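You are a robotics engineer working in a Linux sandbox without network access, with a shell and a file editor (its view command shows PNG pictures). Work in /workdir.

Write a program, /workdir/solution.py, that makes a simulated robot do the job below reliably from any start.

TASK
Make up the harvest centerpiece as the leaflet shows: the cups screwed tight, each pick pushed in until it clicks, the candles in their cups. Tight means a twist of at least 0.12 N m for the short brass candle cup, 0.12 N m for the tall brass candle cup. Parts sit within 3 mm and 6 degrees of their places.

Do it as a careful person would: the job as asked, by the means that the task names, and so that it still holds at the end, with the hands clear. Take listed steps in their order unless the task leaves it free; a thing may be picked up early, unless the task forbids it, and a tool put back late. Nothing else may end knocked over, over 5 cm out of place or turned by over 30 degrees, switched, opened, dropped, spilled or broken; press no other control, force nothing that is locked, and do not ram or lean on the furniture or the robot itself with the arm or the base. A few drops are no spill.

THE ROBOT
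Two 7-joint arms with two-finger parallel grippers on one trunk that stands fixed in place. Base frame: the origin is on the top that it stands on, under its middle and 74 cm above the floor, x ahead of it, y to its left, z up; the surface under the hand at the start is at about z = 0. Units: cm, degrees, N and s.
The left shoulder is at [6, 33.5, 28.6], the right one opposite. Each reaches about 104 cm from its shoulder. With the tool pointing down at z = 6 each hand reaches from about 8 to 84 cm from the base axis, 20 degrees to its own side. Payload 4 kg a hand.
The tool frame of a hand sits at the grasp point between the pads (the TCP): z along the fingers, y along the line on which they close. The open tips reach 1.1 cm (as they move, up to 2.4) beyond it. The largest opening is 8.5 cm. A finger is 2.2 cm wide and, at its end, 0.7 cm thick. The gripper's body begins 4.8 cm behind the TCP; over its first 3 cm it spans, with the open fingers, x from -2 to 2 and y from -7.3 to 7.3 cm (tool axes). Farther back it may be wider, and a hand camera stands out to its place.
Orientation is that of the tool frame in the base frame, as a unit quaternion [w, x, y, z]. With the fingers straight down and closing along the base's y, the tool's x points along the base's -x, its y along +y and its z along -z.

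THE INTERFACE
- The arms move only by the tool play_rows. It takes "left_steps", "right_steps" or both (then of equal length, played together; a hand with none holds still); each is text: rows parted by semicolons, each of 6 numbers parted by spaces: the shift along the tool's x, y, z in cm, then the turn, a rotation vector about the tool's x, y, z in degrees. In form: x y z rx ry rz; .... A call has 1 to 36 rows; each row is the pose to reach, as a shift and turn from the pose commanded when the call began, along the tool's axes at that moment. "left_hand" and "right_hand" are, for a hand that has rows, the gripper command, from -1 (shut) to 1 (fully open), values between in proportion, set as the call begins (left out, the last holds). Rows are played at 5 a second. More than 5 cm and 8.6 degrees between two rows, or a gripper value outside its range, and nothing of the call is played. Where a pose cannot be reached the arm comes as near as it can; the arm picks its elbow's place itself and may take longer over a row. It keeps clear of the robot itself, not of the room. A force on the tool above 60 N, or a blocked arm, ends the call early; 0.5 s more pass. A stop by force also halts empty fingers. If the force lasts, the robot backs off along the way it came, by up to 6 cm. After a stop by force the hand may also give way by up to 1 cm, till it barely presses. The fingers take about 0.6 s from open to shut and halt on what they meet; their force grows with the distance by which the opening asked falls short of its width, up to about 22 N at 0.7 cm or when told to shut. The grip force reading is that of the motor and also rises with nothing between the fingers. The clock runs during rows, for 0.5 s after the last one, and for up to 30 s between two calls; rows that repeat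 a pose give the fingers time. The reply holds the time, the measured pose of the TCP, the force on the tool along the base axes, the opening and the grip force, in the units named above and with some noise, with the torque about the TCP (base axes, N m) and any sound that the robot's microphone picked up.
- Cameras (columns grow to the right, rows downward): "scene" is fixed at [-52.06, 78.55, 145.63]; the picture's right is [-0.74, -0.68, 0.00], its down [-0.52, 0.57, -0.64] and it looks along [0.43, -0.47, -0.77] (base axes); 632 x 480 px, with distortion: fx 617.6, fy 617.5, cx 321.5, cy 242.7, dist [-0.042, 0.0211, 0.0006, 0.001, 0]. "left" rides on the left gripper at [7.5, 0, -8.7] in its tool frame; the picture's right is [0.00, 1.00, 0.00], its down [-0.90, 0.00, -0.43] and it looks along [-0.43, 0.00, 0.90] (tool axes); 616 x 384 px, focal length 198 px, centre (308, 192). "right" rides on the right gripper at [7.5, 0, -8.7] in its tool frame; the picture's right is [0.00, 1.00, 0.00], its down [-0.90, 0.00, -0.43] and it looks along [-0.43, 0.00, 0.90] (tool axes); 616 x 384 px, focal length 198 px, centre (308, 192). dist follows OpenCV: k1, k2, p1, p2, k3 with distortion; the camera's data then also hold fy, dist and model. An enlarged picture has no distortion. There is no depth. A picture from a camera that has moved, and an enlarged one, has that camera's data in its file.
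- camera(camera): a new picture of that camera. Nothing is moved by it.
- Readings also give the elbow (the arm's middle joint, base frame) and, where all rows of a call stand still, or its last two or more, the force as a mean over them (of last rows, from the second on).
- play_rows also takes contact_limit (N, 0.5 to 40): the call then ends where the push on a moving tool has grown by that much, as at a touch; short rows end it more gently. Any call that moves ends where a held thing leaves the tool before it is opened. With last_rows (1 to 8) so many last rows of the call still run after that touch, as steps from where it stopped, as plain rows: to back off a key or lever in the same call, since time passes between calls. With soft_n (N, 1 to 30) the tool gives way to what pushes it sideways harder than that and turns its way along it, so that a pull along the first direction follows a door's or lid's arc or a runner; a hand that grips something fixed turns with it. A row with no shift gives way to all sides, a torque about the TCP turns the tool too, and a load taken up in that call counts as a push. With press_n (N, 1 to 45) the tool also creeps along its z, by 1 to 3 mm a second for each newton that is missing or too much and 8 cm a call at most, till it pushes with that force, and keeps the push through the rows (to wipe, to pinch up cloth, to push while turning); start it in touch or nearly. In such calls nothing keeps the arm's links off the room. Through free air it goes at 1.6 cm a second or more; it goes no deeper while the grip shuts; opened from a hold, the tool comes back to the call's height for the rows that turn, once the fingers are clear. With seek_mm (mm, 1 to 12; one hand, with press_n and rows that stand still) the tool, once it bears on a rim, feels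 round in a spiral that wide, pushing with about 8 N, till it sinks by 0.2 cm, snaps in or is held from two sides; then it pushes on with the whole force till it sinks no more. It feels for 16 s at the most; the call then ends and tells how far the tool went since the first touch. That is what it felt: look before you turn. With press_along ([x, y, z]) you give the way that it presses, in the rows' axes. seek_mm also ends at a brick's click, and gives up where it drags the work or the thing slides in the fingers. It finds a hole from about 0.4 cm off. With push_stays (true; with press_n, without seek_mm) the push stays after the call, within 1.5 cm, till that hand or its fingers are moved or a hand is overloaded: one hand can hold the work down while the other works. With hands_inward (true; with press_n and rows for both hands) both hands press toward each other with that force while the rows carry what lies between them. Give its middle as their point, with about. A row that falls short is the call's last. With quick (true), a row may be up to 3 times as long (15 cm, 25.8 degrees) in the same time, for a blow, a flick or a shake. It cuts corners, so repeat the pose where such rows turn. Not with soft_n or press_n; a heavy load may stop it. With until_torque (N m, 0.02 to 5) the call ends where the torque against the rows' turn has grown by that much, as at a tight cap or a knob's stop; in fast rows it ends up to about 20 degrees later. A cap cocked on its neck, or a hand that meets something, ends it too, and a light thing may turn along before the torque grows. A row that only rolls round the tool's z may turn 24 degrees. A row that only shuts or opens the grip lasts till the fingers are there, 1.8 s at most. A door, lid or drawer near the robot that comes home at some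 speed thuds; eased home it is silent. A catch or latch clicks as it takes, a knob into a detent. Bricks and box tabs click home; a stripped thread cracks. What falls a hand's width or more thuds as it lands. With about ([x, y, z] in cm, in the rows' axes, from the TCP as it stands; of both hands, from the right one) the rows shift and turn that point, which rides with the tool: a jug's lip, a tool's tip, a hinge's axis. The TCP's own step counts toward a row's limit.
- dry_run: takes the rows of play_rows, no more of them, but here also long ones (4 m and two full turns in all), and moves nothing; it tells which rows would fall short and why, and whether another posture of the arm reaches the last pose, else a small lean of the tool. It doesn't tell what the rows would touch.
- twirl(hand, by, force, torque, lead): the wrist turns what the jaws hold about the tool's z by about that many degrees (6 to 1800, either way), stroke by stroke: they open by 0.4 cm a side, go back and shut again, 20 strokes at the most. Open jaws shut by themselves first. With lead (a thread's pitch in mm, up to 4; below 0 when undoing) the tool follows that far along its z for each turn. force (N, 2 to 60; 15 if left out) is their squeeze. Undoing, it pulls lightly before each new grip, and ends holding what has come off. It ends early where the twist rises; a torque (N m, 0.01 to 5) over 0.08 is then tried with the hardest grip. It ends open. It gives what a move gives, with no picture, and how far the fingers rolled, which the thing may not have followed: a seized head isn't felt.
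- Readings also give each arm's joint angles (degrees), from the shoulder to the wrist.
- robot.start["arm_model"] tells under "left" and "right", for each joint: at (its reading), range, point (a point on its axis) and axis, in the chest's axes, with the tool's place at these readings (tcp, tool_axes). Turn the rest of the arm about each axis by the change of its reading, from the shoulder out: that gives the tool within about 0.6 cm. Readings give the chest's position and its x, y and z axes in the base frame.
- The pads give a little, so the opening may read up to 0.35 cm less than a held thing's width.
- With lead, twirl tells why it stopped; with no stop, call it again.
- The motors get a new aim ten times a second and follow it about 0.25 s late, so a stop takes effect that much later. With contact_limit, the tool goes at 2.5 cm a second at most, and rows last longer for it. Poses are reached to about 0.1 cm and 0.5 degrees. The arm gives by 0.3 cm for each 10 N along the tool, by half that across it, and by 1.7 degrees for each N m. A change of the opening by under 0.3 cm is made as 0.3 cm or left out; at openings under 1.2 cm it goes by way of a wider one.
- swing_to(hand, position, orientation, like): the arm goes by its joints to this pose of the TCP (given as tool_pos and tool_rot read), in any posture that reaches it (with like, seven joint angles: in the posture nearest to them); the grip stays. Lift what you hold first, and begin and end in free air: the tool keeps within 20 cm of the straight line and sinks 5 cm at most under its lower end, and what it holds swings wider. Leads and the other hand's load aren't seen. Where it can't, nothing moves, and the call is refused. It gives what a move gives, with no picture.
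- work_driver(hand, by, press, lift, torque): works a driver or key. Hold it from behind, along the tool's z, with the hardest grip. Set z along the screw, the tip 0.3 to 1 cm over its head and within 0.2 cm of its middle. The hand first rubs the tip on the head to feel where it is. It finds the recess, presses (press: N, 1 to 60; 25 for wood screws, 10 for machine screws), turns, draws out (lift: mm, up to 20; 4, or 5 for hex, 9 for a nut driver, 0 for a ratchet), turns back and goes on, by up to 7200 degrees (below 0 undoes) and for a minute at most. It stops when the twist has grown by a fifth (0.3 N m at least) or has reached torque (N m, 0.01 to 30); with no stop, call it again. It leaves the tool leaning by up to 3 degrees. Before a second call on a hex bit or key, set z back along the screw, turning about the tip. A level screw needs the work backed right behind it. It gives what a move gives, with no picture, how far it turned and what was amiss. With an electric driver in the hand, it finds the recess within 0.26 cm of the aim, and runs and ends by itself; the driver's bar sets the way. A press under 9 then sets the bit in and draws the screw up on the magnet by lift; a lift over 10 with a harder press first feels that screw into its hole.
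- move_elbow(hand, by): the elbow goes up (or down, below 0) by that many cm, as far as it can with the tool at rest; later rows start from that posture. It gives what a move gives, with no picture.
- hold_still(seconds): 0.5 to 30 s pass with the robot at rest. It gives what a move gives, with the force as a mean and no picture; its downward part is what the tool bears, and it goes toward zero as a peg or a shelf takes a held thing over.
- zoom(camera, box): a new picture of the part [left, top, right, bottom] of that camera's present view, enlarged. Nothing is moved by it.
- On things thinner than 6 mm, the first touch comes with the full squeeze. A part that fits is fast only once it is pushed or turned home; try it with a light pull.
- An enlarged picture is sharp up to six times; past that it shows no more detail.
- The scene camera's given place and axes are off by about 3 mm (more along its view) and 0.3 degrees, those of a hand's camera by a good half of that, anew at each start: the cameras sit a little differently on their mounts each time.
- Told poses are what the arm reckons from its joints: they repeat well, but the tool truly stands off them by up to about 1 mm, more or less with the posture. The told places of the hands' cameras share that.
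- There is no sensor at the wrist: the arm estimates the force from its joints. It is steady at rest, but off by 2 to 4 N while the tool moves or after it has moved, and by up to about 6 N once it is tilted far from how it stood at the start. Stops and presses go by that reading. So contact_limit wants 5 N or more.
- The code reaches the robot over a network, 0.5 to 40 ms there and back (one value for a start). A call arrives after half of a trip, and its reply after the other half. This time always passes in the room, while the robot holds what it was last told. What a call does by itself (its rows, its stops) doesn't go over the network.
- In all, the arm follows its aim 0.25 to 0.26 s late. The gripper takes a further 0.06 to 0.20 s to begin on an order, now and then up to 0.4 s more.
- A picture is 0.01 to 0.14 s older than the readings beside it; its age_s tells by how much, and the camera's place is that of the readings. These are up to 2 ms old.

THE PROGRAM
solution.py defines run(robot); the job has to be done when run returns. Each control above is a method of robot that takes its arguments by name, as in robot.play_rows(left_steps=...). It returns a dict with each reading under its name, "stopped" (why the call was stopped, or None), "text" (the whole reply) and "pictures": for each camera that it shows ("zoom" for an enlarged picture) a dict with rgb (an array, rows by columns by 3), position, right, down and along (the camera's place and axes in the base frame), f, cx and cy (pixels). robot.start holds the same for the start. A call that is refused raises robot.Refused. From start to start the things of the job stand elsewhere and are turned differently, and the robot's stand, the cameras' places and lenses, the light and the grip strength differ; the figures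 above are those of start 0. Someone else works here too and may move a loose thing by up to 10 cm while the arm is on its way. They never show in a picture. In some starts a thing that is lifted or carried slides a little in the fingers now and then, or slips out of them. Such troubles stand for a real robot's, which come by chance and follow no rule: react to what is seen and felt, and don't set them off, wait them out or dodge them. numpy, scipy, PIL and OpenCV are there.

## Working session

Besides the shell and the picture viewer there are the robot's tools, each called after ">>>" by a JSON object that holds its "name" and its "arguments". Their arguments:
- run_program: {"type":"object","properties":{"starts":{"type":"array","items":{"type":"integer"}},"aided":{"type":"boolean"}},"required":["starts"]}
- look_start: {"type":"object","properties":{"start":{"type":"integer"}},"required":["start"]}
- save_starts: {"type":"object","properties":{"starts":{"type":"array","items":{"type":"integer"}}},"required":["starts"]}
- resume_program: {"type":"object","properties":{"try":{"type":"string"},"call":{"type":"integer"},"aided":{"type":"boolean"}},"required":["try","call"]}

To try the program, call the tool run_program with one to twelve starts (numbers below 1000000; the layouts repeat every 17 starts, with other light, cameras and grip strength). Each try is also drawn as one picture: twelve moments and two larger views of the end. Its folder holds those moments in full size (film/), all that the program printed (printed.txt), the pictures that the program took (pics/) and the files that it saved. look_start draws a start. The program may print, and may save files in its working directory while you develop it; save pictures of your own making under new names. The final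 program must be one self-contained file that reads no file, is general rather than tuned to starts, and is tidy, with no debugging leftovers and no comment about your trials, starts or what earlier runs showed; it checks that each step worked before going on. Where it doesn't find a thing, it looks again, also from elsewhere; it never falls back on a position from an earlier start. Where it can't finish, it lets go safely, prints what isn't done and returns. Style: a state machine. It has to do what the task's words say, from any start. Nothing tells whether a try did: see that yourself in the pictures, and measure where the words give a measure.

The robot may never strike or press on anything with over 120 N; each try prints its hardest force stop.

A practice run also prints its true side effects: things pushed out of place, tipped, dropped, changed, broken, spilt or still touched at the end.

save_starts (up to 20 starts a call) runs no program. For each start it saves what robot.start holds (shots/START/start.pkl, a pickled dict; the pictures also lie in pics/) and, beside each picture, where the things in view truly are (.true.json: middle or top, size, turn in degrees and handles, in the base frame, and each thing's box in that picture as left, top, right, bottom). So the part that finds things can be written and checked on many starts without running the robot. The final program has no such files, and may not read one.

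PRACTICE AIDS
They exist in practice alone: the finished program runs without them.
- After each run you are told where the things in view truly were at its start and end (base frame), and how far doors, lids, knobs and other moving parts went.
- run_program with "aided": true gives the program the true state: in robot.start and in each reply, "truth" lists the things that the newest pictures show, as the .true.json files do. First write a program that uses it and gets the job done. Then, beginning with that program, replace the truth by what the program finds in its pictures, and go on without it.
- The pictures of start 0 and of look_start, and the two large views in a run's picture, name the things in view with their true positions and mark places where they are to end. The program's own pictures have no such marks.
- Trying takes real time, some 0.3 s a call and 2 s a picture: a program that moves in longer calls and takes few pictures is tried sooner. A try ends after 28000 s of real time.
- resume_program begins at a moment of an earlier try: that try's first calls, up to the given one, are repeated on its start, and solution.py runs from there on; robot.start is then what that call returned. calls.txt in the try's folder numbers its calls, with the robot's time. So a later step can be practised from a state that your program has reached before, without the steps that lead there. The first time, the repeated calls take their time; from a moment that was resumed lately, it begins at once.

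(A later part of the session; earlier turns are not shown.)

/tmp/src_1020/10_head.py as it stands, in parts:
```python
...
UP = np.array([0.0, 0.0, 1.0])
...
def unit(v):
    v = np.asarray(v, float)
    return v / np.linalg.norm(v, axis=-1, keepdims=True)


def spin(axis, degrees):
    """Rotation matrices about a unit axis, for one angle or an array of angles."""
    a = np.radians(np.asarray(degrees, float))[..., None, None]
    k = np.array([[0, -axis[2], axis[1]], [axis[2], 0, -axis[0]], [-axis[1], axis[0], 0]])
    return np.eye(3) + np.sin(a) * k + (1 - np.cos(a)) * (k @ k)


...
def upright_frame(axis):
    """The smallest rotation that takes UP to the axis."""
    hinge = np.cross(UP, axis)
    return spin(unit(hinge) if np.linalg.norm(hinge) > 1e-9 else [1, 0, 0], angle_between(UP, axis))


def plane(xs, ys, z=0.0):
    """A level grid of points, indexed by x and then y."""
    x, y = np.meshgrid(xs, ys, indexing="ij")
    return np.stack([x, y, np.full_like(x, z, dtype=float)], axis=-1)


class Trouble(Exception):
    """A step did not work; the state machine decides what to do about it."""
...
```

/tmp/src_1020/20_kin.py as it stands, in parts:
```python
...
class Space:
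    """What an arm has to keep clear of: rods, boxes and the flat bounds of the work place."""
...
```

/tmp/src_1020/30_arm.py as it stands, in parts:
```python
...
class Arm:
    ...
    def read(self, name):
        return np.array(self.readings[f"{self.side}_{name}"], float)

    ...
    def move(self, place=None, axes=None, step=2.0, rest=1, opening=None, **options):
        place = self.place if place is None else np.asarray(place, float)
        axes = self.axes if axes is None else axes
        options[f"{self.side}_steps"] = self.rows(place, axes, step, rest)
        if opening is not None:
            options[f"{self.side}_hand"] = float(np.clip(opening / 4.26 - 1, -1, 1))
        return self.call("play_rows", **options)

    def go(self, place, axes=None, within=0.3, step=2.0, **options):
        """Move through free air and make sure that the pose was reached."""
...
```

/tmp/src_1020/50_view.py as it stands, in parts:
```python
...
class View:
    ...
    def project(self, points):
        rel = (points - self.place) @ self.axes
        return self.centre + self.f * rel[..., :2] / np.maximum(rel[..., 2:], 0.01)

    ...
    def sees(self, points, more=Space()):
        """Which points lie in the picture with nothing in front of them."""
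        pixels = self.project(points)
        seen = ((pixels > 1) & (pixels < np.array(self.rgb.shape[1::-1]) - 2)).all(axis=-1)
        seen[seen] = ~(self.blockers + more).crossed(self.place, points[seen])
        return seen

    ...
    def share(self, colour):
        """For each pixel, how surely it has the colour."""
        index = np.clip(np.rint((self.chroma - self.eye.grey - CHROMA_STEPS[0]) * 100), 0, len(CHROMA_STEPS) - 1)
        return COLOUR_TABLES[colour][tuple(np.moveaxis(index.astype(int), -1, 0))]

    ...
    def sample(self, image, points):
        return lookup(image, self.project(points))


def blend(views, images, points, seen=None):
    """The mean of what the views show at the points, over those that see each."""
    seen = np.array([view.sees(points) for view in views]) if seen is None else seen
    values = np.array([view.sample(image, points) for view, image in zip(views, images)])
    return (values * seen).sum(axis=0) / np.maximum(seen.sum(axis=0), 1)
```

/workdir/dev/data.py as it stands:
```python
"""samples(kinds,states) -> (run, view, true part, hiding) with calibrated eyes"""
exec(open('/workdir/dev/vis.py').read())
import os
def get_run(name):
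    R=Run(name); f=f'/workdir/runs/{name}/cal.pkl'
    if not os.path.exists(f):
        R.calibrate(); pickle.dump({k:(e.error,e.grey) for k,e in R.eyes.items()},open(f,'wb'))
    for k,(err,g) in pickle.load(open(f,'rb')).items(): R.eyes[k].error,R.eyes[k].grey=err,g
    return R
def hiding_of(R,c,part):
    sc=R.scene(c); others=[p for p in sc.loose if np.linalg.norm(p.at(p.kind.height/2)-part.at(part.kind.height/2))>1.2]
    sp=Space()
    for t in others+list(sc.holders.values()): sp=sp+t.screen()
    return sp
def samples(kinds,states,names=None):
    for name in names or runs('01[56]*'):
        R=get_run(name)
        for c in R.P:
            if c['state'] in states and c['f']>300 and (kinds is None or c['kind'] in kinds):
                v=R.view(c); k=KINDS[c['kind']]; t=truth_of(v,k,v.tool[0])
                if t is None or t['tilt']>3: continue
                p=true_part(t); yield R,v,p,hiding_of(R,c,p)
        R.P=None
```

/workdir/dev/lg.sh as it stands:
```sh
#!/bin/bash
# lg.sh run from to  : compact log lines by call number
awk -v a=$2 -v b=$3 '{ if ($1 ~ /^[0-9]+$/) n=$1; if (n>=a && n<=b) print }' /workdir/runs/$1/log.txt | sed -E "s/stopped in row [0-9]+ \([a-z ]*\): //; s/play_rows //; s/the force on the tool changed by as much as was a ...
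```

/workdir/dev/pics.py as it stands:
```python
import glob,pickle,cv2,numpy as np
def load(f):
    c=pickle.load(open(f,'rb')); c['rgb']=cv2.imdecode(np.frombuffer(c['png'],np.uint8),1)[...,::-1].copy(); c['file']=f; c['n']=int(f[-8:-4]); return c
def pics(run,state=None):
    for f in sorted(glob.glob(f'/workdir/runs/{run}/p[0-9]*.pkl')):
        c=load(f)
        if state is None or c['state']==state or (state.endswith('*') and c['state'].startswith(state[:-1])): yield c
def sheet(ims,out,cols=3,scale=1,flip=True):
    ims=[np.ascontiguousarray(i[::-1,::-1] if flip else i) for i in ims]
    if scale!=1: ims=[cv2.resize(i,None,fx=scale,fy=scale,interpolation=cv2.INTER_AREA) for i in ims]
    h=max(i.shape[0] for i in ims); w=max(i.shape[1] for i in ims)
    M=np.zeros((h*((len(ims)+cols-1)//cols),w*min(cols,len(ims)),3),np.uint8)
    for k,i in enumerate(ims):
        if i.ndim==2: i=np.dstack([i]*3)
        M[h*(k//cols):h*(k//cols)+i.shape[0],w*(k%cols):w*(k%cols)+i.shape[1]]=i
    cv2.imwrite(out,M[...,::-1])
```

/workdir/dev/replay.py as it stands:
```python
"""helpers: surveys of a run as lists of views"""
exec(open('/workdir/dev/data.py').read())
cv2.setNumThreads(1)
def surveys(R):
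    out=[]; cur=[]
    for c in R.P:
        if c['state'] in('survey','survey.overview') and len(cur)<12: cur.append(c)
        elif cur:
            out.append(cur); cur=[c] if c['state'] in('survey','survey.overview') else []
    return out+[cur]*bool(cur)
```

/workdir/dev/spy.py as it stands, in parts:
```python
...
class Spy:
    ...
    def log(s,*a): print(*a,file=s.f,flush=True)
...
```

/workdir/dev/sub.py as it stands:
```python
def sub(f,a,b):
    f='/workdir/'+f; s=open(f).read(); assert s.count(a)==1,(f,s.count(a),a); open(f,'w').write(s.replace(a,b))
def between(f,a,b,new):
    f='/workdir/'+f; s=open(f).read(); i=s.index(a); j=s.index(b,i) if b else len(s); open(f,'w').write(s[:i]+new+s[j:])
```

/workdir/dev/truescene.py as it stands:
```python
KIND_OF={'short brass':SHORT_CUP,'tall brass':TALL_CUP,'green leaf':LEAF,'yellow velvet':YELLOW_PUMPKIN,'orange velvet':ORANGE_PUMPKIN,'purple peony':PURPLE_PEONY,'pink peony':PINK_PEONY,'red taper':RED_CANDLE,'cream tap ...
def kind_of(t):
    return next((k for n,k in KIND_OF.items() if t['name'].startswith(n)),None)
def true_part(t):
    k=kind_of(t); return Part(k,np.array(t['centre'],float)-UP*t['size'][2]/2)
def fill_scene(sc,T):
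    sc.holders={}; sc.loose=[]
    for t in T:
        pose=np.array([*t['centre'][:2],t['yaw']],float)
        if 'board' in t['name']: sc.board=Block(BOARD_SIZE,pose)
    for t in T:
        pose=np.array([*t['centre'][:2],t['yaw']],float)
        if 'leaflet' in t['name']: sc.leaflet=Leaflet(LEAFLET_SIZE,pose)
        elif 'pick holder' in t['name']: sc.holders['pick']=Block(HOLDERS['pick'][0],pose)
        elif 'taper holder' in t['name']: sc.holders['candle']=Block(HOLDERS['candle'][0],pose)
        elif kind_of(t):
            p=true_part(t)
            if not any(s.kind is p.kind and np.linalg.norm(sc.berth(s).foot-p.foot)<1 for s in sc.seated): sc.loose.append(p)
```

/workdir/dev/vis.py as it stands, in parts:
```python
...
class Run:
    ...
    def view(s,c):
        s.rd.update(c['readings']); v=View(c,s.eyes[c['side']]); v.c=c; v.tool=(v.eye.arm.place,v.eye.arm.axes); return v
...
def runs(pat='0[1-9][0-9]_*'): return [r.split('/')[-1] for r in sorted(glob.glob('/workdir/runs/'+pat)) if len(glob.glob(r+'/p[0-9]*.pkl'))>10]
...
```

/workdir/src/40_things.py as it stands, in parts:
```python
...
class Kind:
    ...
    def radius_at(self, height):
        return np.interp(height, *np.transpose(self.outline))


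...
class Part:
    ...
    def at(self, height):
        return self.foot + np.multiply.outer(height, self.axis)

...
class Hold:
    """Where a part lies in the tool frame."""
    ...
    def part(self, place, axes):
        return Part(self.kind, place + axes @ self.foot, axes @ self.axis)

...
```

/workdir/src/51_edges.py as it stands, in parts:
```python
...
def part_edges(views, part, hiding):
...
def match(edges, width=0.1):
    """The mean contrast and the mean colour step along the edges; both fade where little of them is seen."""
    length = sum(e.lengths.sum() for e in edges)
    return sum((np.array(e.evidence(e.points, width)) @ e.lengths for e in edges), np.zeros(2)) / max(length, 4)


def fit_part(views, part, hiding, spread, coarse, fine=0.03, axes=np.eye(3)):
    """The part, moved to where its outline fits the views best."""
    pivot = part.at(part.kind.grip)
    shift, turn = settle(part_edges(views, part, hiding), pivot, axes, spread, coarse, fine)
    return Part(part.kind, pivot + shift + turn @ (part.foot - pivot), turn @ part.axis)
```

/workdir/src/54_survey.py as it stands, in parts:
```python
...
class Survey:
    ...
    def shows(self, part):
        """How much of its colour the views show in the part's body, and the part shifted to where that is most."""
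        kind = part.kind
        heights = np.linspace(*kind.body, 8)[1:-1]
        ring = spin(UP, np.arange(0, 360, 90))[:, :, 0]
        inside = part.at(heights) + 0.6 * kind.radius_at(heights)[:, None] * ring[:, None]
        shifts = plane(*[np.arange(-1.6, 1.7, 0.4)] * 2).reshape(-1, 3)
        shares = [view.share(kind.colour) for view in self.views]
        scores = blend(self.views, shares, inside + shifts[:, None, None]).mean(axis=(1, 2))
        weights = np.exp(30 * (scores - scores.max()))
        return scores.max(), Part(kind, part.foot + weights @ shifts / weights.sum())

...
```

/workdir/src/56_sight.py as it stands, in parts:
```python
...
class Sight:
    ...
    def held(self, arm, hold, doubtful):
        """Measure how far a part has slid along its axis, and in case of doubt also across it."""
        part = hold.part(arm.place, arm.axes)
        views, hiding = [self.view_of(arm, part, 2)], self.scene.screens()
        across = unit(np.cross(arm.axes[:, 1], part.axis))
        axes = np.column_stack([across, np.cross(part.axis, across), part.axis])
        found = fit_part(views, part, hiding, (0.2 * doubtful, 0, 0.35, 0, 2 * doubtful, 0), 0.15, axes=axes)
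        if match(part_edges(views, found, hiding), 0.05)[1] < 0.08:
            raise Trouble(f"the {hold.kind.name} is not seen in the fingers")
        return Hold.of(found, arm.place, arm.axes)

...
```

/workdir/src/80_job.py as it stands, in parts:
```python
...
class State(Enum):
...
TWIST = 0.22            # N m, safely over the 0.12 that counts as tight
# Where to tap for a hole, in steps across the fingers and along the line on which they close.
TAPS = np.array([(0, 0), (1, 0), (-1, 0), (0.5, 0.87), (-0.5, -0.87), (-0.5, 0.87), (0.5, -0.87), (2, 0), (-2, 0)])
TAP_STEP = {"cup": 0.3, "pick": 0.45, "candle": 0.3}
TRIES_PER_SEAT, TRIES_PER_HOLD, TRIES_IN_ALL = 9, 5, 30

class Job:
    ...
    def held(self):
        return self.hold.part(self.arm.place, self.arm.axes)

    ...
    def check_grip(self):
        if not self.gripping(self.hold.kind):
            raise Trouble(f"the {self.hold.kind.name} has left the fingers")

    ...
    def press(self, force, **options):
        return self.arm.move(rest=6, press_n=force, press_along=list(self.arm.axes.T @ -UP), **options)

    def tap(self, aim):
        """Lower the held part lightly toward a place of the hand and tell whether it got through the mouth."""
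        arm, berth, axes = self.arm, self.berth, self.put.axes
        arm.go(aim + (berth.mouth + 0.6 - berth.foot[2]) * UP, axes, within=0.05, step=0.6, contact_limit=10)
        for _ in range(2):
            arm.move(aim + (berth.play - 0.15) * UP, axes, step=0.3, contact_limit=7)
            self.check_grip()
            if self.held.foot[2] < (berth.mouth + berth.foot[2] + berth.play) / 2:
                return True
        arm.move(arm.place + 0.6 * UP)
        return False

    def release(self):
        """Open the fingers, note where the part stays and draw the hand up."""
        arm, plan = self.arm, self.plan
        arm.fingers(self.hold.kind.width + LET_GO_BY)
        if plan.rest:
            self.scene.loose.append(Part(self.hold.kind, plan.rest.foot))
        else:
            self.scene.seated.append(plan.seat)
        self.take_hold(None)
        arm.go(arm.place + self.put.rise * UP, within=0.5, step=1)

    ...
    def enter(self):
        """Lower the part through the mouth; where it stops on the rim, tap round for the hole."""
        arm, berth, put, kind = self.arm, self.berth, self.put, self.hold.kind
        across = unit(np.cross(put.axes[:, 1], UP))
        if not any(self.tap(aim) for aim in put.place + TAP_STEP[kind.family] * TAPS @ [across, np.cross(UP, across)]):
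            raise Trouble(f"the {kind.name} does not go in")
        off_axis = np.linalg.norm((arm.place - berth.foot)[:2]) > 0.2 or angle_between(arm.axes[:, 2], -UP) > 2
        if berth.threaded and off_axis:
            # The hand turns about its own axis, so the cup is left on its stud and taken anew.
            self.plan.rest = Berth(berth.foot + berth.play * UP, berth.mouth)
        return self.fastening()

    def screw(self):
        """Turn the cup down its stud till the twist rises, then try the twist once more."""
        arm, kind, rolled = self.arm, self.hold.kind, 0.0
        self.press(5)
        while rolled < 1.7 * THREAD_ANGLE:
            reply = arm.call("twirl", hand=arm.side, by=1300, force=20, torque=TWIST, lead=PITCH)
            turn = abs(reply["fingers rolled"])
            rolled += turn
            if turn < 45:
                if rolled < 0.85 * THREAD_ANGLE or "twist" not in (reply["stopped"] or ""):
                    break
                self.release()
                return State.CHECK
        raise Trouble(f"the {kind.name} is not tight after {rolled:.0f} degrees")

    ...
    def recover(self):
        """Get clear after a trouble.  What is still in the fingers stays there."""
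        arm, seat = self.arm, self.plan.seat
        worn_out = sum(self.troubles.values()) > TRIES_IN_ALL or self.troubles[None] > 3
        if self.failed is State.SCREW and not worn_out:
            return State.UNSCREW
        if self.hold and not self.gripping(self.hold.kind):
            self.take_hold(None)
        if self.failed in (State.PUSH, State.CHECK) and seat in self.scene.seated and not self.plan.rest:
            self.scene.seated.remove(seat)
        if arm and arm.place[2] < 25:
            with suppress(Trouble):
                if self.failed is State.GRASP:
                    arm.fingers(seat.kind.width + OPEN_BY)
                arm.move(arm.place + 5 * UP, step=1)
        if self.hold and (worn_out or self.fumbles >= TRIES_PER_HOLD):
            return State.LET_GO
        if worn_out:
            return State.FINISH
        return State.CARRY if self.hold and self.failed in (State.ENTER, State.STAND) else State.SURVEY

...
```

```bash
cd /workdir; for a in "37 276 290" "37 326 334" "40 221 230" "50 223 234"; do set -- $a; echo "== $a"; dev/lg.sh 020_start$1 $2 $3 235 | sed -E 's/<genexpr>.//; s/contact_limit/cl/' | grep -vE 'swing_to|zoom|park|VIS'; done; cat dev/slides.py
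```

```text
== 37 276 290
277 842.6 enter.tap left {cl: 10} p [11.5,-4.44,9.75] w 4.22 F [0.2,0.1,-0.1] q [59,41,-2,102,-28,63,-32]  HELD d=[-0.07,0.06,-0.16] tilt 0/0
278 844.4 enter.tap left {cl: 7} p [11.52,-4.44,8.67] w 4.22 F [-0.2,0.6,0.9] q [59,42,-3,103,-28,61,-31] TOUCH HELD d=[-0.08,0.04,-0.13] tilt 1/1
279 845.5 enter.tap left {cl: 7} p [11.52,-4.42,8.65] w 4.22 F [0.5,-0.3,1.4] q [58,42,-3,103,-28,61,-31] TOUCH HELD d=[-0.08,0.06,-0.15] tilt 1/1
280 846.4 enter.tap left  p [11.49,-4.41,9.2] w 4.22 F [0.8,-0.5,0.6] q [59,42,-2,102,-28,62,-32]  HELD d=[-0.08,0.08,-0.21] tilt 0/0
281 847.5 enter.tap left {cl: 10} p [11.19,-4.43,9.72] w 4.22 F [1.9,-0.3,-0.1] q [59,41,-3,102,-28,63,-32]  HELD d=[-0.08,0.06,-0.19] tilt 0/0
282 848.4 enter.tap left {cl: 10} p [10.97,-4.31,9.78] w 4.22 F [1.8,-1.7,0.1] q [59,41,-3,103,-28,62,-32]  HELD d=[-0.02,0.08,-0.16] tilt 0/0
283 849.3 enter.tap left {cl: 10} p [11.11,-4.37,9.65] w 4.22 F [0.9,0.4,1.1] q [59,41,-2,102,-28,64,-33]  HELD d=[-0.07,0.05,-0.16] tilt 1/1
284 851.0 enter.tap left {cl: 7} p [11.08,-4.35,8.87] w 4.22 F [0.5,-1.3,0.5] q [59,42,-3,103,-28,62,-32] TOUCH HELD d=[-0.05,0.06,-0.15] tilt 0/0
285 852.0 enter.tap left {cl: 7} p [11.11,-4.32,8.87] w 4.22 F [0.0,-0.3,1.5] q [59,42,-3,103,-28,62,-32] TOUCH HELD d=[-0.06,0.08,-0.14] tilt 0/0
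286 852.9 enter.tap left  p [11.17,-4.4,9.44] w 4.22 F [0.2,-0.9,-0.2] q [59,41,-3,103,-28,62,-32]  HELD d=[-0.06,-0.01,-0.18] tilt 0/0
287 854.0 enter.tap left {cl: 10} p [11.93,-4.54,9.76] w 4.22 F [-0.6,-0.2,-0.2] q [58,41,-2,102,-28,64,-32]  HELD d=[-0.09,0.06,-0.14] tilt 0/0
288 855.0 enter.tap left {cl: 10} p [11.92,-4.53,9.76] w 4.22 F [-0.6,-0.4,-0.2] q [58,41,-2,102,-28,64,-32]  HELD d=[-0.08,0.07,-0.14] tilt 0/0
289 855.9 enter.tap left {cl: 10} p [11.94,-4.46,9.67] w 4.22 F [-0.1,-0.8,1.4] q [58,42,-2,101,-27,64,-33]  HELD d=[-0.0,0.04,-0.18] tilt 0/0
290 857.5 enter.tap left {cl: 7} p [12.0,-4.51,8.85] w 4.22 F [-0.9,-0.9,0.4] q [58,42,-3,101,-27,63,-32] TOUCH HELD d=[-0.07,0.0,-0.16] tilt 0/0
== 37 326 334
327 901.6 enter.tap left {cl: 10} p [11.39,-4.37,9.64] w 4.22 F [0.9,-2.1,0.4] q [59,41,-2,102,-28,63,-32]  HELD d=[-0.07,0.02,-0.06] tilt 1/0
328 902.5 enter.tap left {cl: 10} p [11.46,-4.41,9.58] w 4.22 F [0.7,-0.8,1.4] q [59,41,-2,102,-28,63,-32]  HELD d=[-0.01,-0.01,-0.05] tilt 0/0
329 903.4 enter.tap left {cl: 10} p [11.46,-4.42,9.7] w 4.22 F [-0.6,0.0,-0.1] q [59,41,-2,102,-28,63,-32]  HELD d=[-0.06,0.06,-0.11] tilt 1/0
330 905.2 enter.tap left {cl: 7} p [11.42,-4.4,8.51] w 4.22 F [0.0,-1.3,-0.2] q [59,42,-2,103,-28,61,-31] TOUCH HELD d=[-0.11,-0.0,-0.07] tilt 0/0
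331 906.9 enter.tap left {cl: 7} p [11.44,-4.41,7.08] w 4.22 F [1.0,-1.7,1.2] q [59,44,-3,102,-28,60,-31]  HELD d=[0.01,-0.02,-0.06] tilt 0/0
332 908.8 click.press left {press_n: 10} p [11.45,-4.44,6.56] w 4.22 F [-0.5,0.4,10.1] q [59,45,-3,102,-28,60,-30]  HELD d=[-0.0,0.06,-0.08] tilt 0/0
333 910.7 click.press left {press_n: 14} p [11.43,-4.4,6.48] w 4.22 F [-0.6,2.5,13.4] q [59,45,-3,102,-28,60,-30] heard: snap HELD d=[-0.07,0.01,-0.01] tilt 0/0
334 912.6 click.press left {press_n: 8} p [11.43,-4.4,6.48] w 4.22 F [-1.3,2.0,8.6] q [59,45,-3,102,-28,60,-30]  HELD d=[-0.07,0.01,-0.01] tilt 0/0
== 40 221 230
222 738.9 enter.tap right {cl: 10} p [22.61,25.17,9.77] w 3.56 F [1.4,1.8,-1.3] q [63,42,-4,92,-29,31,-112]  HELD d=[-0.13,0.0,0.0] tilt 0/0
223 739.8 enter.tap right {cl: 10} p [22.56,25.07,9.64] w 3.56 F [1.5,1.8,-1.7] q [63,42,-4,93,-29,30,-112]  HELD d=[-0.12,0.05,0.07] tilt 0/0
224 740.7 enter.tap right {cl: 10} p [22.6,25.15,9.73] w 3.56 F [1.3,1.2,-1.8] q [63,42,-4,92,-29,30,-112]  HELD d=[-0.12,-0.01,0.06] tilt 0/0
225 742.5 enter.tap right {cl: 7} p [22.6,25.1,8.7] w 3.56 F [0.5,0.2,-1.6] q [62,43,-5,93,-30,29,-111] TOUCH HELD d=[-0.2,0.06,0.07] tilt 0/0
226 743.7 enter.tap right {cl: 7} p [22.61,25.12,8.73] w 3.56 F [0.8,0.4,-1.8] q [62,43,-5,93,-30,29,-111] TOUCH HELD d=[-0.17,0.07,0.09] tilt 0/0
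227 744.6 enter.tap right  p [22.6,25.22,9.31] w 3.56 F [0.4,0.5,-2.1] q [62,43,-5,93,-30,30,-111]  HELD d=[-0.15,-0.03,0.05] tilt 0/0
228 745.5 enter.tap right {cl: 10} p [22.39,25.52,9.75] w 3.56 F [0.7,0.6,-1.4] q [64,42,-3,91,-29,32,-113]  HELD d=[-0.05,-0.01,0.06] tilt 1/0
229 746.5 enter.tap right {cl: 10} p [22.46,25.6,9.75] w 3.56 F [0.6,0.9,-1.5] q [63,42,-4,92,-29,31,-112]  HELD d=[-0.08,0.06,0.07] tilt 0/0
230 747.5 enter.tap right {cl: 10} p [22.4,25.53,9.66] w 3.56 F [0.5,1.2,-0.6] q [64,42,-4,92,-29,31,-112]  HELD d=[-0.12,-0.02,0.1] tilt 0/0
== 50 223 234
224 754.3 enter.tap right {cl: 10} p [17.67,32.35,9.59] w 4.16 F [-0.3,-2.4,-0.7] q [67,65,0,42,-30,81,-70]  HELD d=[-0.03,0.04,-0.11] tilt 0/0
225 755.2 enter.tap right {cl: 10} p [17.68,32.35,9.69] w 4.16 F [0.3,-2.7,-1.1] q [67,65,0,43,-30,81,-70]  HELD d=[0.06,0.03,-0.16] tilt 0/0
226 756.9 enter.tap right {cl: 7} p [17.7,32.37,8.82] w 4.16 F [0.7,-2.3,2.1] q [67,66,0,43,-30,80,-69] TOUCH HELD d=[0.01,0.05,-0.22] tilt 0/0
227 758.0 enter.tap right {cl: 7} p [17.7,32.35,8.82] w 4.16 F [0.9,-2.5,1.8] q [67,66,0,43,-30,80,-69] TOUCH HELD d=[0.01,0.03,-0.21] tilt 0/0
228 759.0 enter.tap right  p [17.71,32.35,9.47] w 4.16 F [-0.5,-2.8,-0.8] q [67,66,0,43,-30,81,-70]  HELD d=[0.03,0.04,-0.17] tilt 0/0
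229 759.9 enter.tap right {cl: 10} p [17.19,32.47,9.66] w 4.16 F [2.0,-3.3,-0.7] q [67,65,0,43,-30,80,-70]  HELD d=[0.04,0.05,-0.19] tilt 0/0
230 760.8 enter.tap right {cl: 10} p [17.26,32.39,9.62] w 4.16 F [2.3,-2.8,-1.4] q [67,65,0,42,-29,81,-70]  HELD d=[-0.07,-0.02,-0.17] tilt 0/0
231 761.7 enter.tap right {cl: 10} p [17.22,32.46,9.65] w 4.16 F [1.6,-1.7,-1.3] q [67,65,0,43,-30,80,-70]  HELD d=[0.06,0.04,-0.09] tilt 0/0
232 763.4 enter.tap right {cl: 7} p [17.22,32.46,8.84] w 4.16 F [0.7,-1.1,1.0] q [67,66,0,43,-30,80,-70] TOUCH HELD d=[-0.01,-0.06,-0.18] tilt 0/0
233 764.5 enter.tap right {cl: 7} p [17.24,32.44,8.78] w 4.16 F [0.5,-1.4,0.2] q [67,66,0,43,-30,80,-70] TOUCH HELD d=[0.0,0.03,-0.14] tilt 0/0
234 765.5 enter.tap right  p [17.21,32.44,9.42] w 4.16 F [1.6,-1.2,-1.0] q [67,65,0,44,-30,79,-70]  HELD d=[-0.01,0.03,-0.2] tilt 1/0
import sys,re,glob,numpy as np
for f in sorted(sum([glob.glob(f'/workdir/runs/{p}/log.txt') for p in sys.argv[1:]],[])):
    prev=None
    for l in open(f):
        m=re.search(r'HELD d=\[(.*)\] tilt (\d+)/(\d+)',l)
        if not m: prev=None; continue
        d=np.array(eval(m.group(1))); t=int(m.group(2))-int(m.group(3)); w=l.split()
        if 'twirl' in l: prev=None; continue
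        p=prev if prev is not None else (np.zeros(3),0)
        if (np.linalg.norm(d-p[0])>.25 and np.linalg.norm(d)>.2) or abs(t)>3 and abs(t-p[1])>2:
            print(f.split('/')[-2],w[0],w[2],w[3],d,m.group(2),m.group(3),re.findall(r' w ([\d.]+)',l),re.findall(r'F (\[.*?\])',l))
        prev=d,t
```

```bash
cd /workdir; cat > dev/taps.py <<'EOF'
import sys,re,glob
for f in sorted(sum([glob.glob(f'/workdir/runs/{p}/log.txt') for p in sys.argv[1:]],[])):
    out=[]; n=0; prev=''; kind=''
    for l in open(f):
        w=l.split()
        if l.startswith('VIS held') and 'FAILED' not in l: kind=w[2][:2]+w[3][0]
        if not w[0].isdigit(): continue
        if w[2].startswith('enter'):
            down="'contact_limit': 7" in l
            if down and prev!='down': n+=1
            prev='down' if down else ''
        elif n: out.append(f'{kind}{n}'); n=0; prev=''
    print(f.split('/')[-2],' '.join(out))
EOF
python3 dev/taps.py '020*'; cat > dev/slides.py <<'EOF'
import sys,re,glob,numpy as np
for f in sorted(sum([glob.glob(f'/workdir/runs/{p}/log.txt') for p in sys.argv[1:]],[])):
    prev=None; kind=''
    for l in open(f):
        if l.startswith('VIS locate'): kind=' '.join(l.split()[2:4])
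        m=re.search(r'HELD d=\[(.*)\] tilt (\d+)/(\d+)',l)
        if l.startswith('MEDDLE'): prev=None
        if not m:
            if 'grasp' in l: prev=(np.zeros(3),0)
            continue
        d=np.array(eval(m.group(1))); t=int(m.group(2))-int(m.group(3)); w=l.split()
        if prev is not None and not w[2].startswith(('screw','click','release','stand','unscrew','enter','press')) and 'lastzoom' not in dir():
            if np.linalg.norm(d-prev[0])>.27 or abs(t-prev[1])>2: print(f.split('/')[-2],w[0],w[2],kind,(d-prev[0]).round(2),'tilt',m.group(2),m.group(3))
        prev=None if 'zoom' in l else (d,t)
EOF
python3 dev/slides.py '01[5689]*' '020*' | head -40
```

```text
020_start35 shc1 shc1 shc1 tac1 tac1 lep1 lep1 orp1 yep1 pup1 pip1 crc1 rec1 crc1
020_start36 shc1 shc1 tac1 tac1 lep1 lep1 orp1 yep1 pup1 pip1 crc1 rec1 crc1
020_start37 shc1 shc1 shc1 tac1 lep1 lep1 orp1 yep1 pup9 pup1 pip1 crc1 rec1 crc1
020_start39 shc1 shc1 shc1 tac1 tac1 lep1 lep1 orp1 yep1 pup1 pip1 crc1 crc1 rec1
020_start40 shc1 shc1 shc1 tac1 tac1 lep1 lep9 lep1 orp1 yep1 pup1 pip1 crc1 rec1 crc1
020_start41 shc1 shc1 shc1 tac1 tac1 lep1 lep1 orp1 yep1 pup1 pip1 crc1 rec1 crc1
020_start47 shc1 shc1 shc1 shc1 tac1 tac1 lep1 lep1 orp1 yep1 pup1 pip1 crc1 rec1 crc1
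020_start48 shc1 shc1 shc1 shc1 tac1 tac1 lep1 lep1 yep1 orp1 pup1 pip1 crc1 rec1 crc1
020_start50 shc1 shc1 shc1 tac1 lep1 lep1 orp9 orp9 orp9 orp1 orp1 yep1 pup1 pip1 crc1 rec1 crc1 crc1 crc1
015_start1 98 carry.reach  [-0.02 -0.01 -0.07] tilt 3 0
015_start5 259 recover  [3.44 0.1  4.95] tilt 0 0
016_start20 285 recover  [2.99 0.17 5.21] tilt 0 0
016_start21 335 recover  [ 3.53 -0.02  4.94] tilt 0 1
016_start21 375 recover  [ 3.41 -0.04  4.89] tilt 0 0
016_start21 414 recover  [ 3.41 -0.01  4.95] tilt 0 0
016_start21 455 recover  [3.39 0.07 4.96] tilt 0 1
016_start23 264 recover  [ 3.39 -0.07  4.98] tilt 0 1
016_start23 304 recover  [3.45 0.   4.86] tilt 0 0
016_start23 341 recover  [ 3.43 -0.05  4.9 ] tilt 0 0
016_start23 378 recover  [3.42 0.03 4.94] tilt 0 0
016_start24 253 recover  [ 0.18 -3.92  7.24] tilt 66 14
016_start24 254 recover  [ 2.16 -1.14  5.51] tilt 66 14
016_start24 420 carry.reach  [ 0.05 -0.07  0.02] tilt 2 3
016_start24 421 carry.reach  [ 0.02 -0.02  0.  ] tilt 2 0
016_start25 163 carry.reach  [0.1  0.01 0.49] tilt 1 0
016_start25 217 recover  [ -2.65 -14.22   8.23] tilt 90 15
016_start25 218 recover  [ 1.68 -1.42  5.71] tilt 90 15
016_start26 173 carry.reach  [ 0.04 -0.03  0.46] tilt 1 0
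016_start26 285 carry.reach  [-0.12  0.06 -0.27] tilt 1 0
018_start0 463 carry.reach cream candle [-0.07  0.05 -0.08] tilt 4 9
018_start0 464 carry.reach cream candle [0.01 0.01 0.08] tilt 10 0
019_start27 61 play_rows short cup [0.74 0.59 9.86] tilt 0 0
019_start27 96 lift short cup [-0.03 -0.1   0.78] tilt 0 0
019_start27 481 play_rows cream candle [ 2.83 10.2  16.52] tilt 0 0
019_start28 265 play_rows leaf pick [20.44 -4.86  8.12] tilt 90 1
019_start28 444 play_rows pink peony [ 49.37   1.69 -18.16] tilt 88 0
019_start28 445 play_rows pink peony [-3.7  -2.74  2.55] tilt 88 0
019_start32 360 lift orange pumpkin [-0.   -0.08 -0.29] tilt 67 67
020_start36 57 carry.reach short cup [-0.1   0.   -0.33] tilt 1 0
020_start36 126 lift tall cup [-0.38  0.02  0.04] tilt 0 0
020_start36 232 lift orange pumpkin [-0.05  0.06 -0.07] tilt 3 0
020_start48 53 lift short cup [0.44 0.02 0.01] tilt 0 0
020_start50 796 survey.park cream candle [ 0.   -0.02 -0.01] tilt 12 14
020_start50 797 survey.park cream candle [ 0.02 -0.05  0.  ] tilt 11 10
```

```bash
cd /workdir; export OMP_NUM_THREADS=1; cat > /tmp/e1.py <<'EOF'
exec(open('/workdir/dev/replay.py').read())
ims=[]
for name,ns in (('020_start50',(570,576,606)),('020_start36',(344,396,425))):
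    R=get_run(name)
    for n in ns:
        c=pickle.load(open(f'/workdir/runs/{name}/p{n:04d}.pkl','rb')); v=R.view(c); h=Hold(KINDS[c['hold'][0]],*c['hold'][1:]); p=h.part(*v.tool)
        im=v.rgb.astype(np.uint8).copy(); E=part_edges([v],p,Space())
        for e in E:
            for q in v.project(e.points): cv2.circle(im,tuple(int(a) for a in q),1,(0,255,0),-1)
        pts=p.at(np.array([2,4,6,8,13.])); print(n,v.sees(pts).astype(int),(v.sample(v.chroma,pts)-v.eye.grey).round(2).tolist(),v.sample(v.share('cream'),pts).round(1))
        ims.append(np.vstack([cv2.resize(im,(410,256)),cv2.resize(np.dstack([np.uint8(255*v.share('cream'))]*3),(410,256))]))
cv2.imwrite('/workdir/dev/a.png',np.vstack([np.hstack(ims[:3]),np.hstack(ims[3:])])[...,::-1])
EOF
timeout 300 python3 /tmp/e1.py
```

```text
Traceback (most recent call last):
  File "/tmp/e1.py", line 6, in <module>
    c=pickle.load(open(f'/workdir/runs/{name}/p{n:04d}.pkl','rb')); v=R.view(c); h=Hold(KINDS[c['hold'][0]],*c['hold'][1:]); p=h.part(*v.tool)
                                                                      ~~~~~~^^^
  File "<string>", line 11, in view
  File "/workdir/src/50_view.py", line 95, in __init__
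    self.rgb = np.asarray(picture["rgb"], np.float32)
                          ~~~~~~~^^^^^^^
KeyError: 'rgb'
```

View /workdir/dev/a.png

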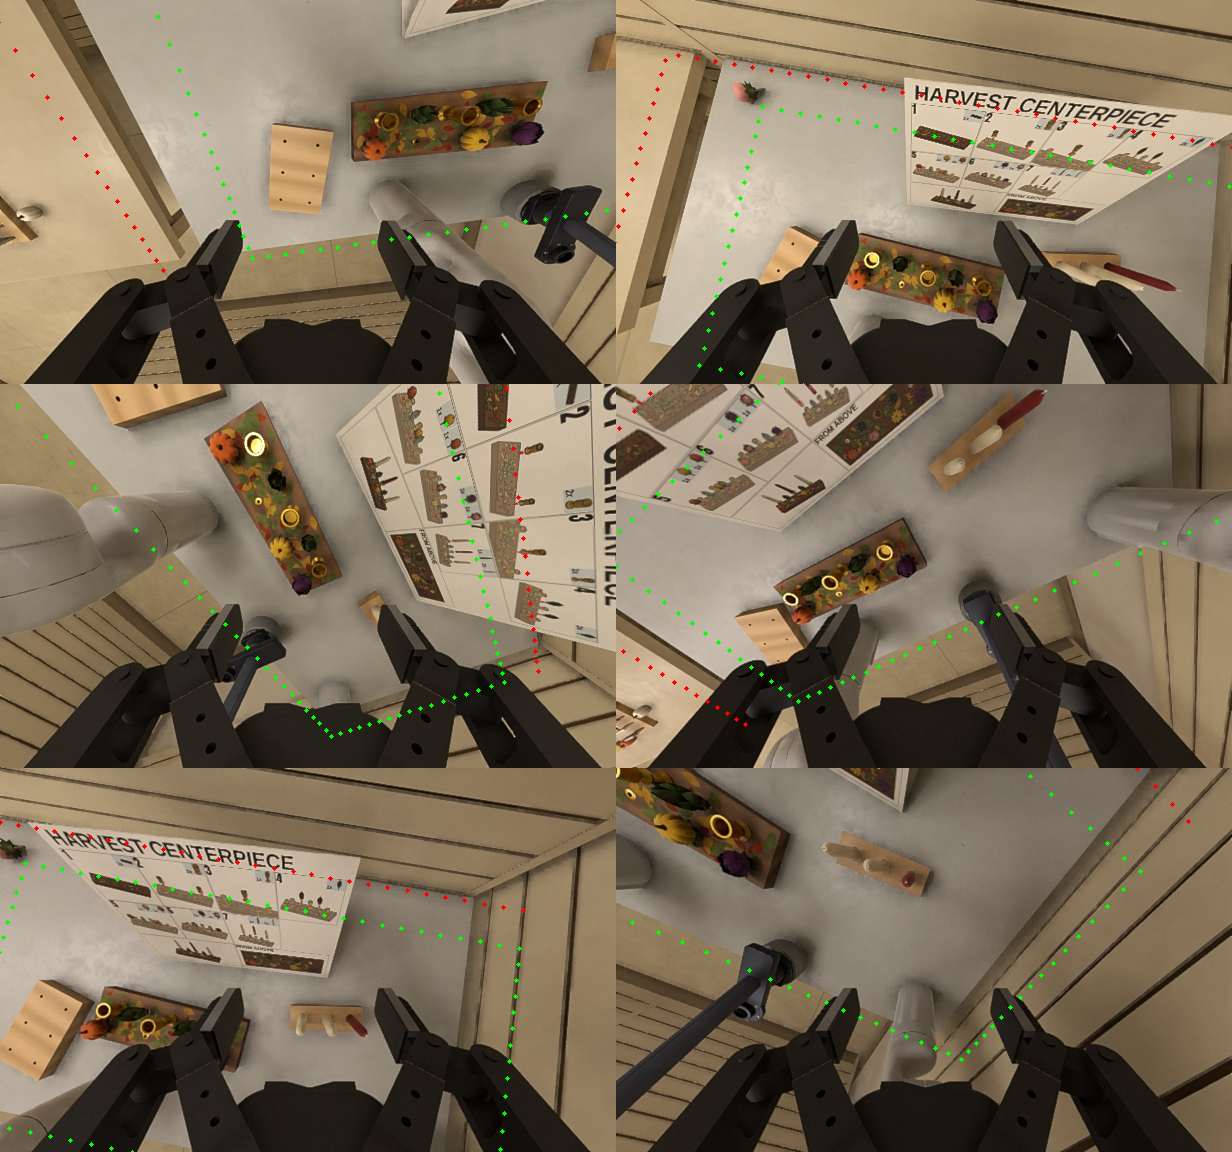

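```bash
cd /workdir; export OMP_NUM_THREADS=1; sed -i "s/; v=R.view(c); h=/; c['rgb']=cv2.imdecode(np.frombuffer(c['png'],np.uint8),1)[...,::-1]; v=R.view(c); h=/" /tmp/e1.py; timeout 300 python3 /tmp/e1.py; cat dev/vis.py
```

```text
570 [1 1 1 1 1] [[0.07000000029802322, 0.15000000596046448], [0.05999999865889549, 0.14000000059604645], [0.05000000074505806, 0.14000000059604645], [0.05000000074505806, 0.12999999523162842], [0.05999999865889549, 0.12999999523162842]] [0.9 1.  0.9 0.9 1. ]
576 [1 1 1 1 1] [[0.12999999523162842, 0.27000001072883606], [0.14000000059604645, 0.27000001072883606], [0.14000000059604645, 0.25999999046325684], [0.11999999731779099, 0.27000001072883606], [0.10999999940395355, 0.23000000417232513]] [0.8 0.7 0.7 0.9 0.8]
606 [1 1 1 1 1] [[0.14000000059604645, 0.25999999046325684], [0.12999999523162842, 0.25], [0.11999999731779099, 0.25999999046325684], [0.11999999731779099, 0.25999999046325684], [0.10999999940395355, 0.23999999463558197]] [0.7 0.7 0.8 0.8 0.8]
344 [1 1 1 1 1] [[0.11999999731779099, 0.25999999046325684], [0.11999999731779099, 0.25999999046325684], [0.11999999731779099, 0.25999999046325684], [0.10999999940395355, 0.25999999046325684], [0.11999999731779099, 0.27000001072883606]] [0.8 0.9 0.8 0.9 0.9]
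396 [1 1 1 1 1] [[0.10999999940395355, 0.23999999463558197], [0.11999999731779099, 0.23999999463558197], [0.11999999731779099, 0.23999999463558197], [0.14000000059604645, 0.23000000417232513], [0.09000000357627869, 0.23000000417232513]] [0.8 0.8 0.8 0.5 0.9]
425 [1 1 1 1 1] [[0.12999999523162842, 0.23999999463558197], [0.10000000149011612, 0.23999999463558197], [0.10999999940395355, 0.25], [0.11999999731779099, 0.23999999463558197], [0.10000000149011612, 0.2199999988079071]] [0.7 0.9 0.8 0.8 0.8]
"""Offline harness: views from saved pictures."""
import sys,glob,time; sys.path.insert(0,'/workdir/dev')
for f in sorted(glob.glob('/workdir/src/[1-7]*.py'))+['/workdir/dev/truescene.py']: exec(compile(open(f).read(),f,'exec'))
from pics import *
class Run:
    def __init__(s,name):
        s.name=name; s.P=[c for c in pics(name) if c['side']!='scene']; c=s.P[0]
        s.start=dict(c['readings'],pictures={k:dict(f=198.2,rgb=c['rgb']) for k in('left','right')}); s.rd=dict(s.start)
        s.arms=Arm.pair(s); s.rd=s.arms[0].readings; s.eyes={a.side:Eye(a) for a in s.arms}
    def view(s,c):
        s.rd.update(c['readings']); v=View(c,s.eyes[c['side']]); v.c=c; v.tool=(v.eye.arm.place,v.eye.arm.axes); return v
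    def views(s,state,side=None): return [s.view(c) for c in s.P if c['state'] in(state,state+'.overview',state+'.board_view') and side in(None,c['side'])]
    def scene(s,c):
        sc=Scene(); fill_scene(sc,c['all']); return sc
    def balance(s):
        for side,e in s.eyes.items():
            g=plane(np.arange(0,45,1.5),np.arange(-40,60,1.5))
            e.grey=np.median(np.concatenate([v.sample(v.chroma,g)[v.sees(g)] for v in s.views('survey',side)[:4]]),axis=0)
    def calibrate(s):
        s.balance()
        for side,e in s.eyes.items():
            V=s.views('survey.calibrate',side)[:3]; b=s.scene(V[0].c).board; b=turn_board(V,b); calibrate_eye(e,V,b); e.board=b
def runs(pat='0[1-9][0-9]_*'): return [r.split('/')[-1] for r in sorted(glob.glob('/workdir/runs/'+pat)) if len(glob.glob(r+'/p[0-9]*.pkl'))>10]
def u8(v): return np.clip(v.rgb,0,255).astype(np.uint8).copy()
def dots(im,px,col=(0,255,255),r=0):
    for p in np.reshape(px,(-1,2)):
        if abs(p).max()<3000: cv2.circle(im,(int(round(p[0])),int(round(p[1]))),r,col,-1)
    return im
def rays(v,px): return unit(np.concatenate([(px-v.centre)/v.f,np.ones(px.shape[:-1]+(1,))],-1))@v.axes.T
KINDS={k.name:k for k in KIND_OF.values()}
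def truth_of(v,kind,near):
    c=[t for t in v.c['truth'] or [] if kind_of(t) is kind]
    return min(c,key=lambda t:np.linalg.norm(t['centre']-near)) if c else None
def crop(v,part,size=300,up=3,draw=True,col=(0,255,255)):
    """enlarged crop round a part with its contour"""
    s,e,o=contour(part,v.place); a,b=v.project(s),v.project(e); lo,hi=a.min(0),a.max(0); mid=(lo+hi)/2; k=min(size*.9/max(hi-lo),6)
    M=np.array([[k,0,size/2-k*mid[0]],[0,k,size/2-k*mid[1]]]); im=cv2.warpAffine(np.uint8(255*(v.rgb/255)**.7),M,(size,size),flags=cv2.INTER_CUBIC)
    if draw:
        for p in ((a+b)/2-mid)*k+size/2: cv2.circle(im,tuple(np.int32(np.rint(p))),0,col,-1)
        for p in (a-mid)*k+size/2: cv2.circle(im,tuple(np.int32(np.rint(p))),0,col,-1)
    return im
```

View /workdir/dev/a.png

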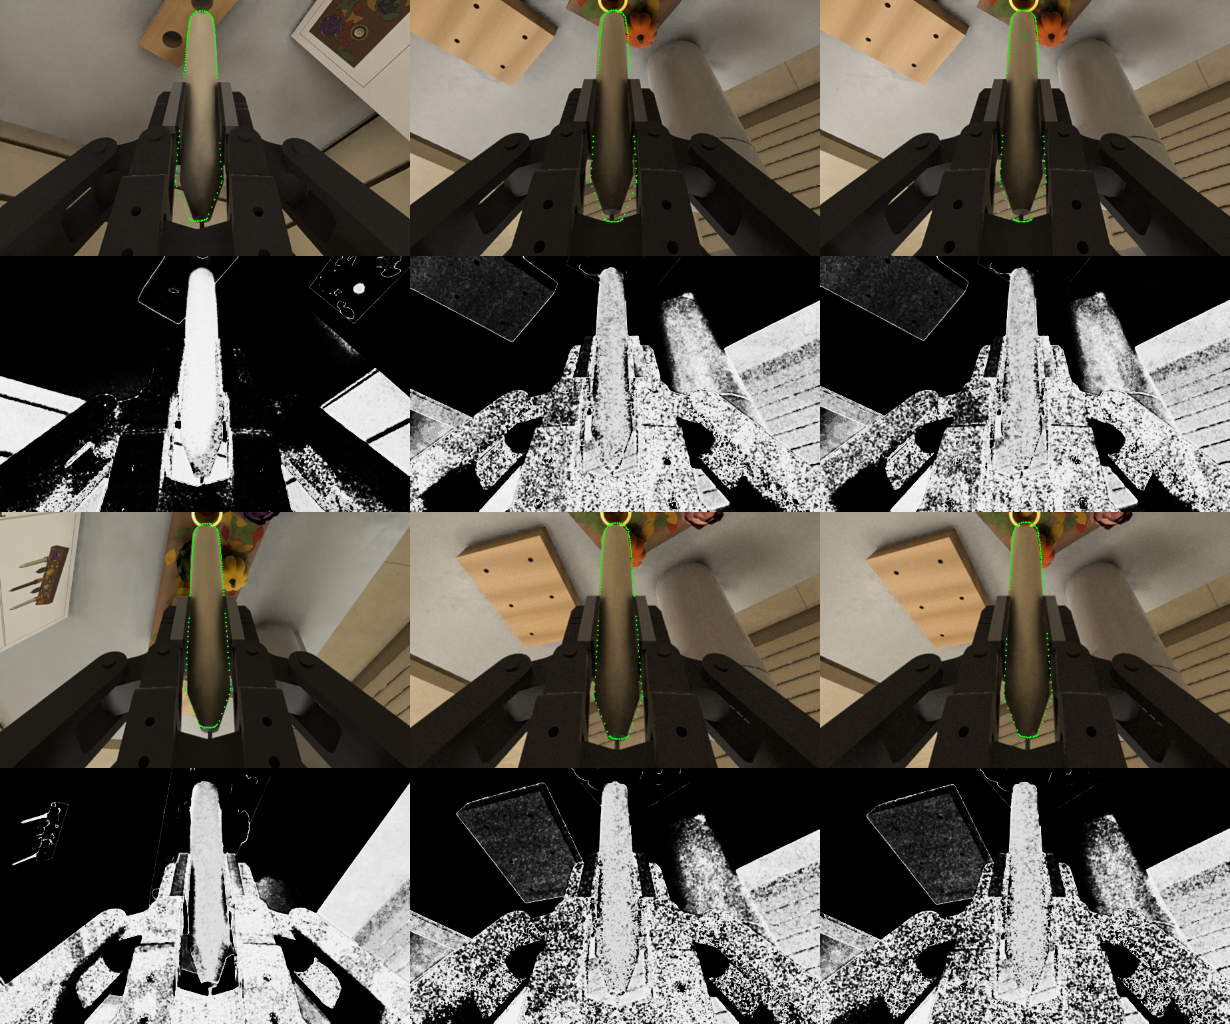

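```bash
cd /workdir; export OMP_NUM_THREADS=1; cat > /tmp/ed.py <<'EOF'
exec(open('/workdir/dev/sub.py').read())
J='src/80_job.py'
between('src/54_survey.py','        kind = part.kind\n        heights','        weights = np.exp','''        shifts = plane(*[np.arange(-1.6, 1.7, 0.4)] * 2).reshape(-1, 3)
        scores = filling(self.views, part, shifts[:, None, None])
''')
sub('src/54_survey.py','Part(kind, part.foot + weights','Part(part.kind, part.foot + weights')
sub('src/54_survey.py','''"""How much of its colour the views show in the part's body, and the part shifted to where that is most."""''','''"""How much of its colour the views show near a part, and the part shifted to where that is most."""''')
sub('src/51_edges.py','def fit_part(','''def filling(views, part, shifts=0):
    """How much of its colour the views show in a part's body, for each of the shifts of that part."""
    kind = part.kind
    heights = np.linspace(*kind.body, 8)[1:-1]
    ring = spin(UP, np.arange(0, 360, 90))[:, :, 0] @ upright_frame(part.axis).T
    inside = part.at(heights) + 0.6 * kind.radius_at(heights)[:, None] * ring[:, None]
    return blend(views, [view.share(kind.colour) for view in views], inside + shifts).mean(axis=(-2, -1))


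def fit_part(''')
sub('src/56_sight.py','''        if match(part_edges(views, found, hiding), 0.05)[1] < 0.08:''','''        if filling(views, found) < 0.15:''')
between(J,'# Where to tap for a hole','TRIES_PER_SEAT,','''TAPS, CATCH = 25, 0.25  # how often to tap for a hole, and how near to it a tap has to come
''')
between(J,'    def tap(self, aim):','    def release(self):','''    def entered(self):
        berth = self.berth
        return self.held.foot[2] < (berth.mouth + berth.foot[2] + berth.play) / 2

    def tap(self, aim):
        """Lower the held part toward a place of the hand, and press lightly if it stops on the way."""
        arm, berth, axes = self.arm, self.berth, self.put.axes
        arm.go(aim + (berth.mouth + 0.6 - berth.foot[2]) * UP, axes, within=0.06, step=0.6, contact_limit=10)
        arm.move(aim + (berth.play - 0.15) * UP, axes, step=0.3, contact_limit=7)
        if not self.entered():
            self.press(9)
        self.check_grip()

''')
between(J,'        across = unit(np.cross(put.axes[:, 1], UP))\n        if not any','        off_axis =','''        aims = put.place + plane(*[np.linspace(-1.2, 1.2, 49)] * 2).reshape(-1, 3)
        # The fingers centre a part along the line on which they close, so it is likelier to be off across it.
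        chance = (1 + (((aims - put.place) @ put.axes / [0.25, 0.2, 0.25]) ** 2).sum(axis=1)) ** -1.5
        for _ in range(TAPS):
            self.tap(aims[np.argmax(chance)])
            if self.entered():
                break
            chance *= 1 - 0.95 * np.exp(-(np.linalg.norm((aims - arm.place)[:, :2], axis=1) / CATCH) ** 4)
            arm.move(arm.place + 0.7 * UP)
        else:
            raise Trouble(f"the {kind.name} does not go in")
''')
sub(J,'''            rolled += turn
''','''            rolled += turn
            if arm.opening < 1:
                raise Trouble(f"the {kind.name} has come off its stud")
''')
sub(J,'if self.failed is State.SCREW and not worn_out:','if self.failed is State.SCREW and arm.opening > 1 and not worn_out:')
EOF
python3 /tmp/ed.py; python3 - <<'EOF'
import numpy as np
a=np.stack(np.meshgrid(*[np.linspace(-1.2,1.2,49)]*2,indexing='ij'),-1).reshape(-1,2)
ch=(1+((a/[.25,.2])**2).sum(1))**-1.5; out=[]
for _ in range(25):
    p=a[np.argmax(ch)]; out.append(p); ch*=1-.95*np.exp(-(np.linalg.norm(a-p,axis=1)/.25)**4)
out=np.array(out); print(out.round(2).tolist())
d=np.linalg.norm(a[:,None]-out,axis=2).min(1)
for r in(.3,.45,.6,.8): m=np.linalg.norm(a/[1,.8],axis=1)<r; print(r,d[m].max().round(2),(d[m]<.15).mean().round(2))
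EOF
cat > /tmp/e2.py <<'EOF'
exec(open('/workdir/dev/replay.py').read())
from collections import defaultdict
D=defaultdict(list)
for name in runs(sys.argv[1]):
    R=get_run(name)
    for c in R.P:
        if c['state'].endswith('held.view_of'):
            v=R.view(c); p=Hold(KINDS[c['hold'][0]],*c['hold'][1:]).part(*v.tool); D[p.kind.name].append(float(filling([v],p)))
    R.P=None
for k,v in D.items(): print(k,len(v),np.round(np.percentile(v,[0,5,50]),2))
EOF
(timeout 500 python3 /tmp/e2.py '020_start3*' > /tmp/h1.txt 2>&1 &); timeout 500 python3 /tmp/e2.py '020_start[45]*'; sleep 5; cat /tmp/h1.txt
```

```text
[[0.0, 0.0], [0.3, 0.0], [-0.3, 0.0], [-0.05, -0.25], [0.05, 0.25], [-0.25, 0.3], [0.25, -0.3], [0.35, 0.3], [-0.35, -0.3], [0.55, -0.15], [-0.55, 0.15], [0.65, 0.15], [-0.65, -0.15], [0.0, -0.55], [0.0, 0.55], [-0.5, 0.5], [0.5, -0.5], [0.35, 0.6], [-0.35, -0.6], [0.85, -0.15], [-0.85, 0.15], [0.65, 0.45], [-0.65, -0.45], [0.0, 0.0], [-0.25, 0.7]]
0.3 0.18 0.8
0.45 0.18 0.83
0.6 0.21 0.76
0.8 0.25 0.72
short cup 34 [0.63 0.68 0.78]
tall cup 18 [0.84 0.87 0.91]
leaf pick 21 [0.96 0.96 1.  ]
orange pumpkin 15 [0.75 0.75 0.82]
yellow pumpkin 10 [0.98 0.98 1.  ]
purple peony 10 [0.94 0.95 0.98]
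pink peony 10 [0.91 0.92 0.94]
cream candle 33 [0.76 0.78 0.82]
red candle 10 [0.95 0.96 0.98]
short cup 22 [0.61 0.68 0.85]
tall cup 14 [0.83 0.83 0.89]
leaf pick 16 [0.95 0.95 1.  ]
orange pumpkin 8 [0.74 0.75 0.84]
yellow pumpkin 8 [0.97 0.97 0.99]
purple peony 9 [0.91 0.93 0.99]
pink peony 8 [0.88 0.89 0.92]
cream candle 17 [0.68 0.71 0.84]
red candle 8 [0.88 0.9  0.98]
```

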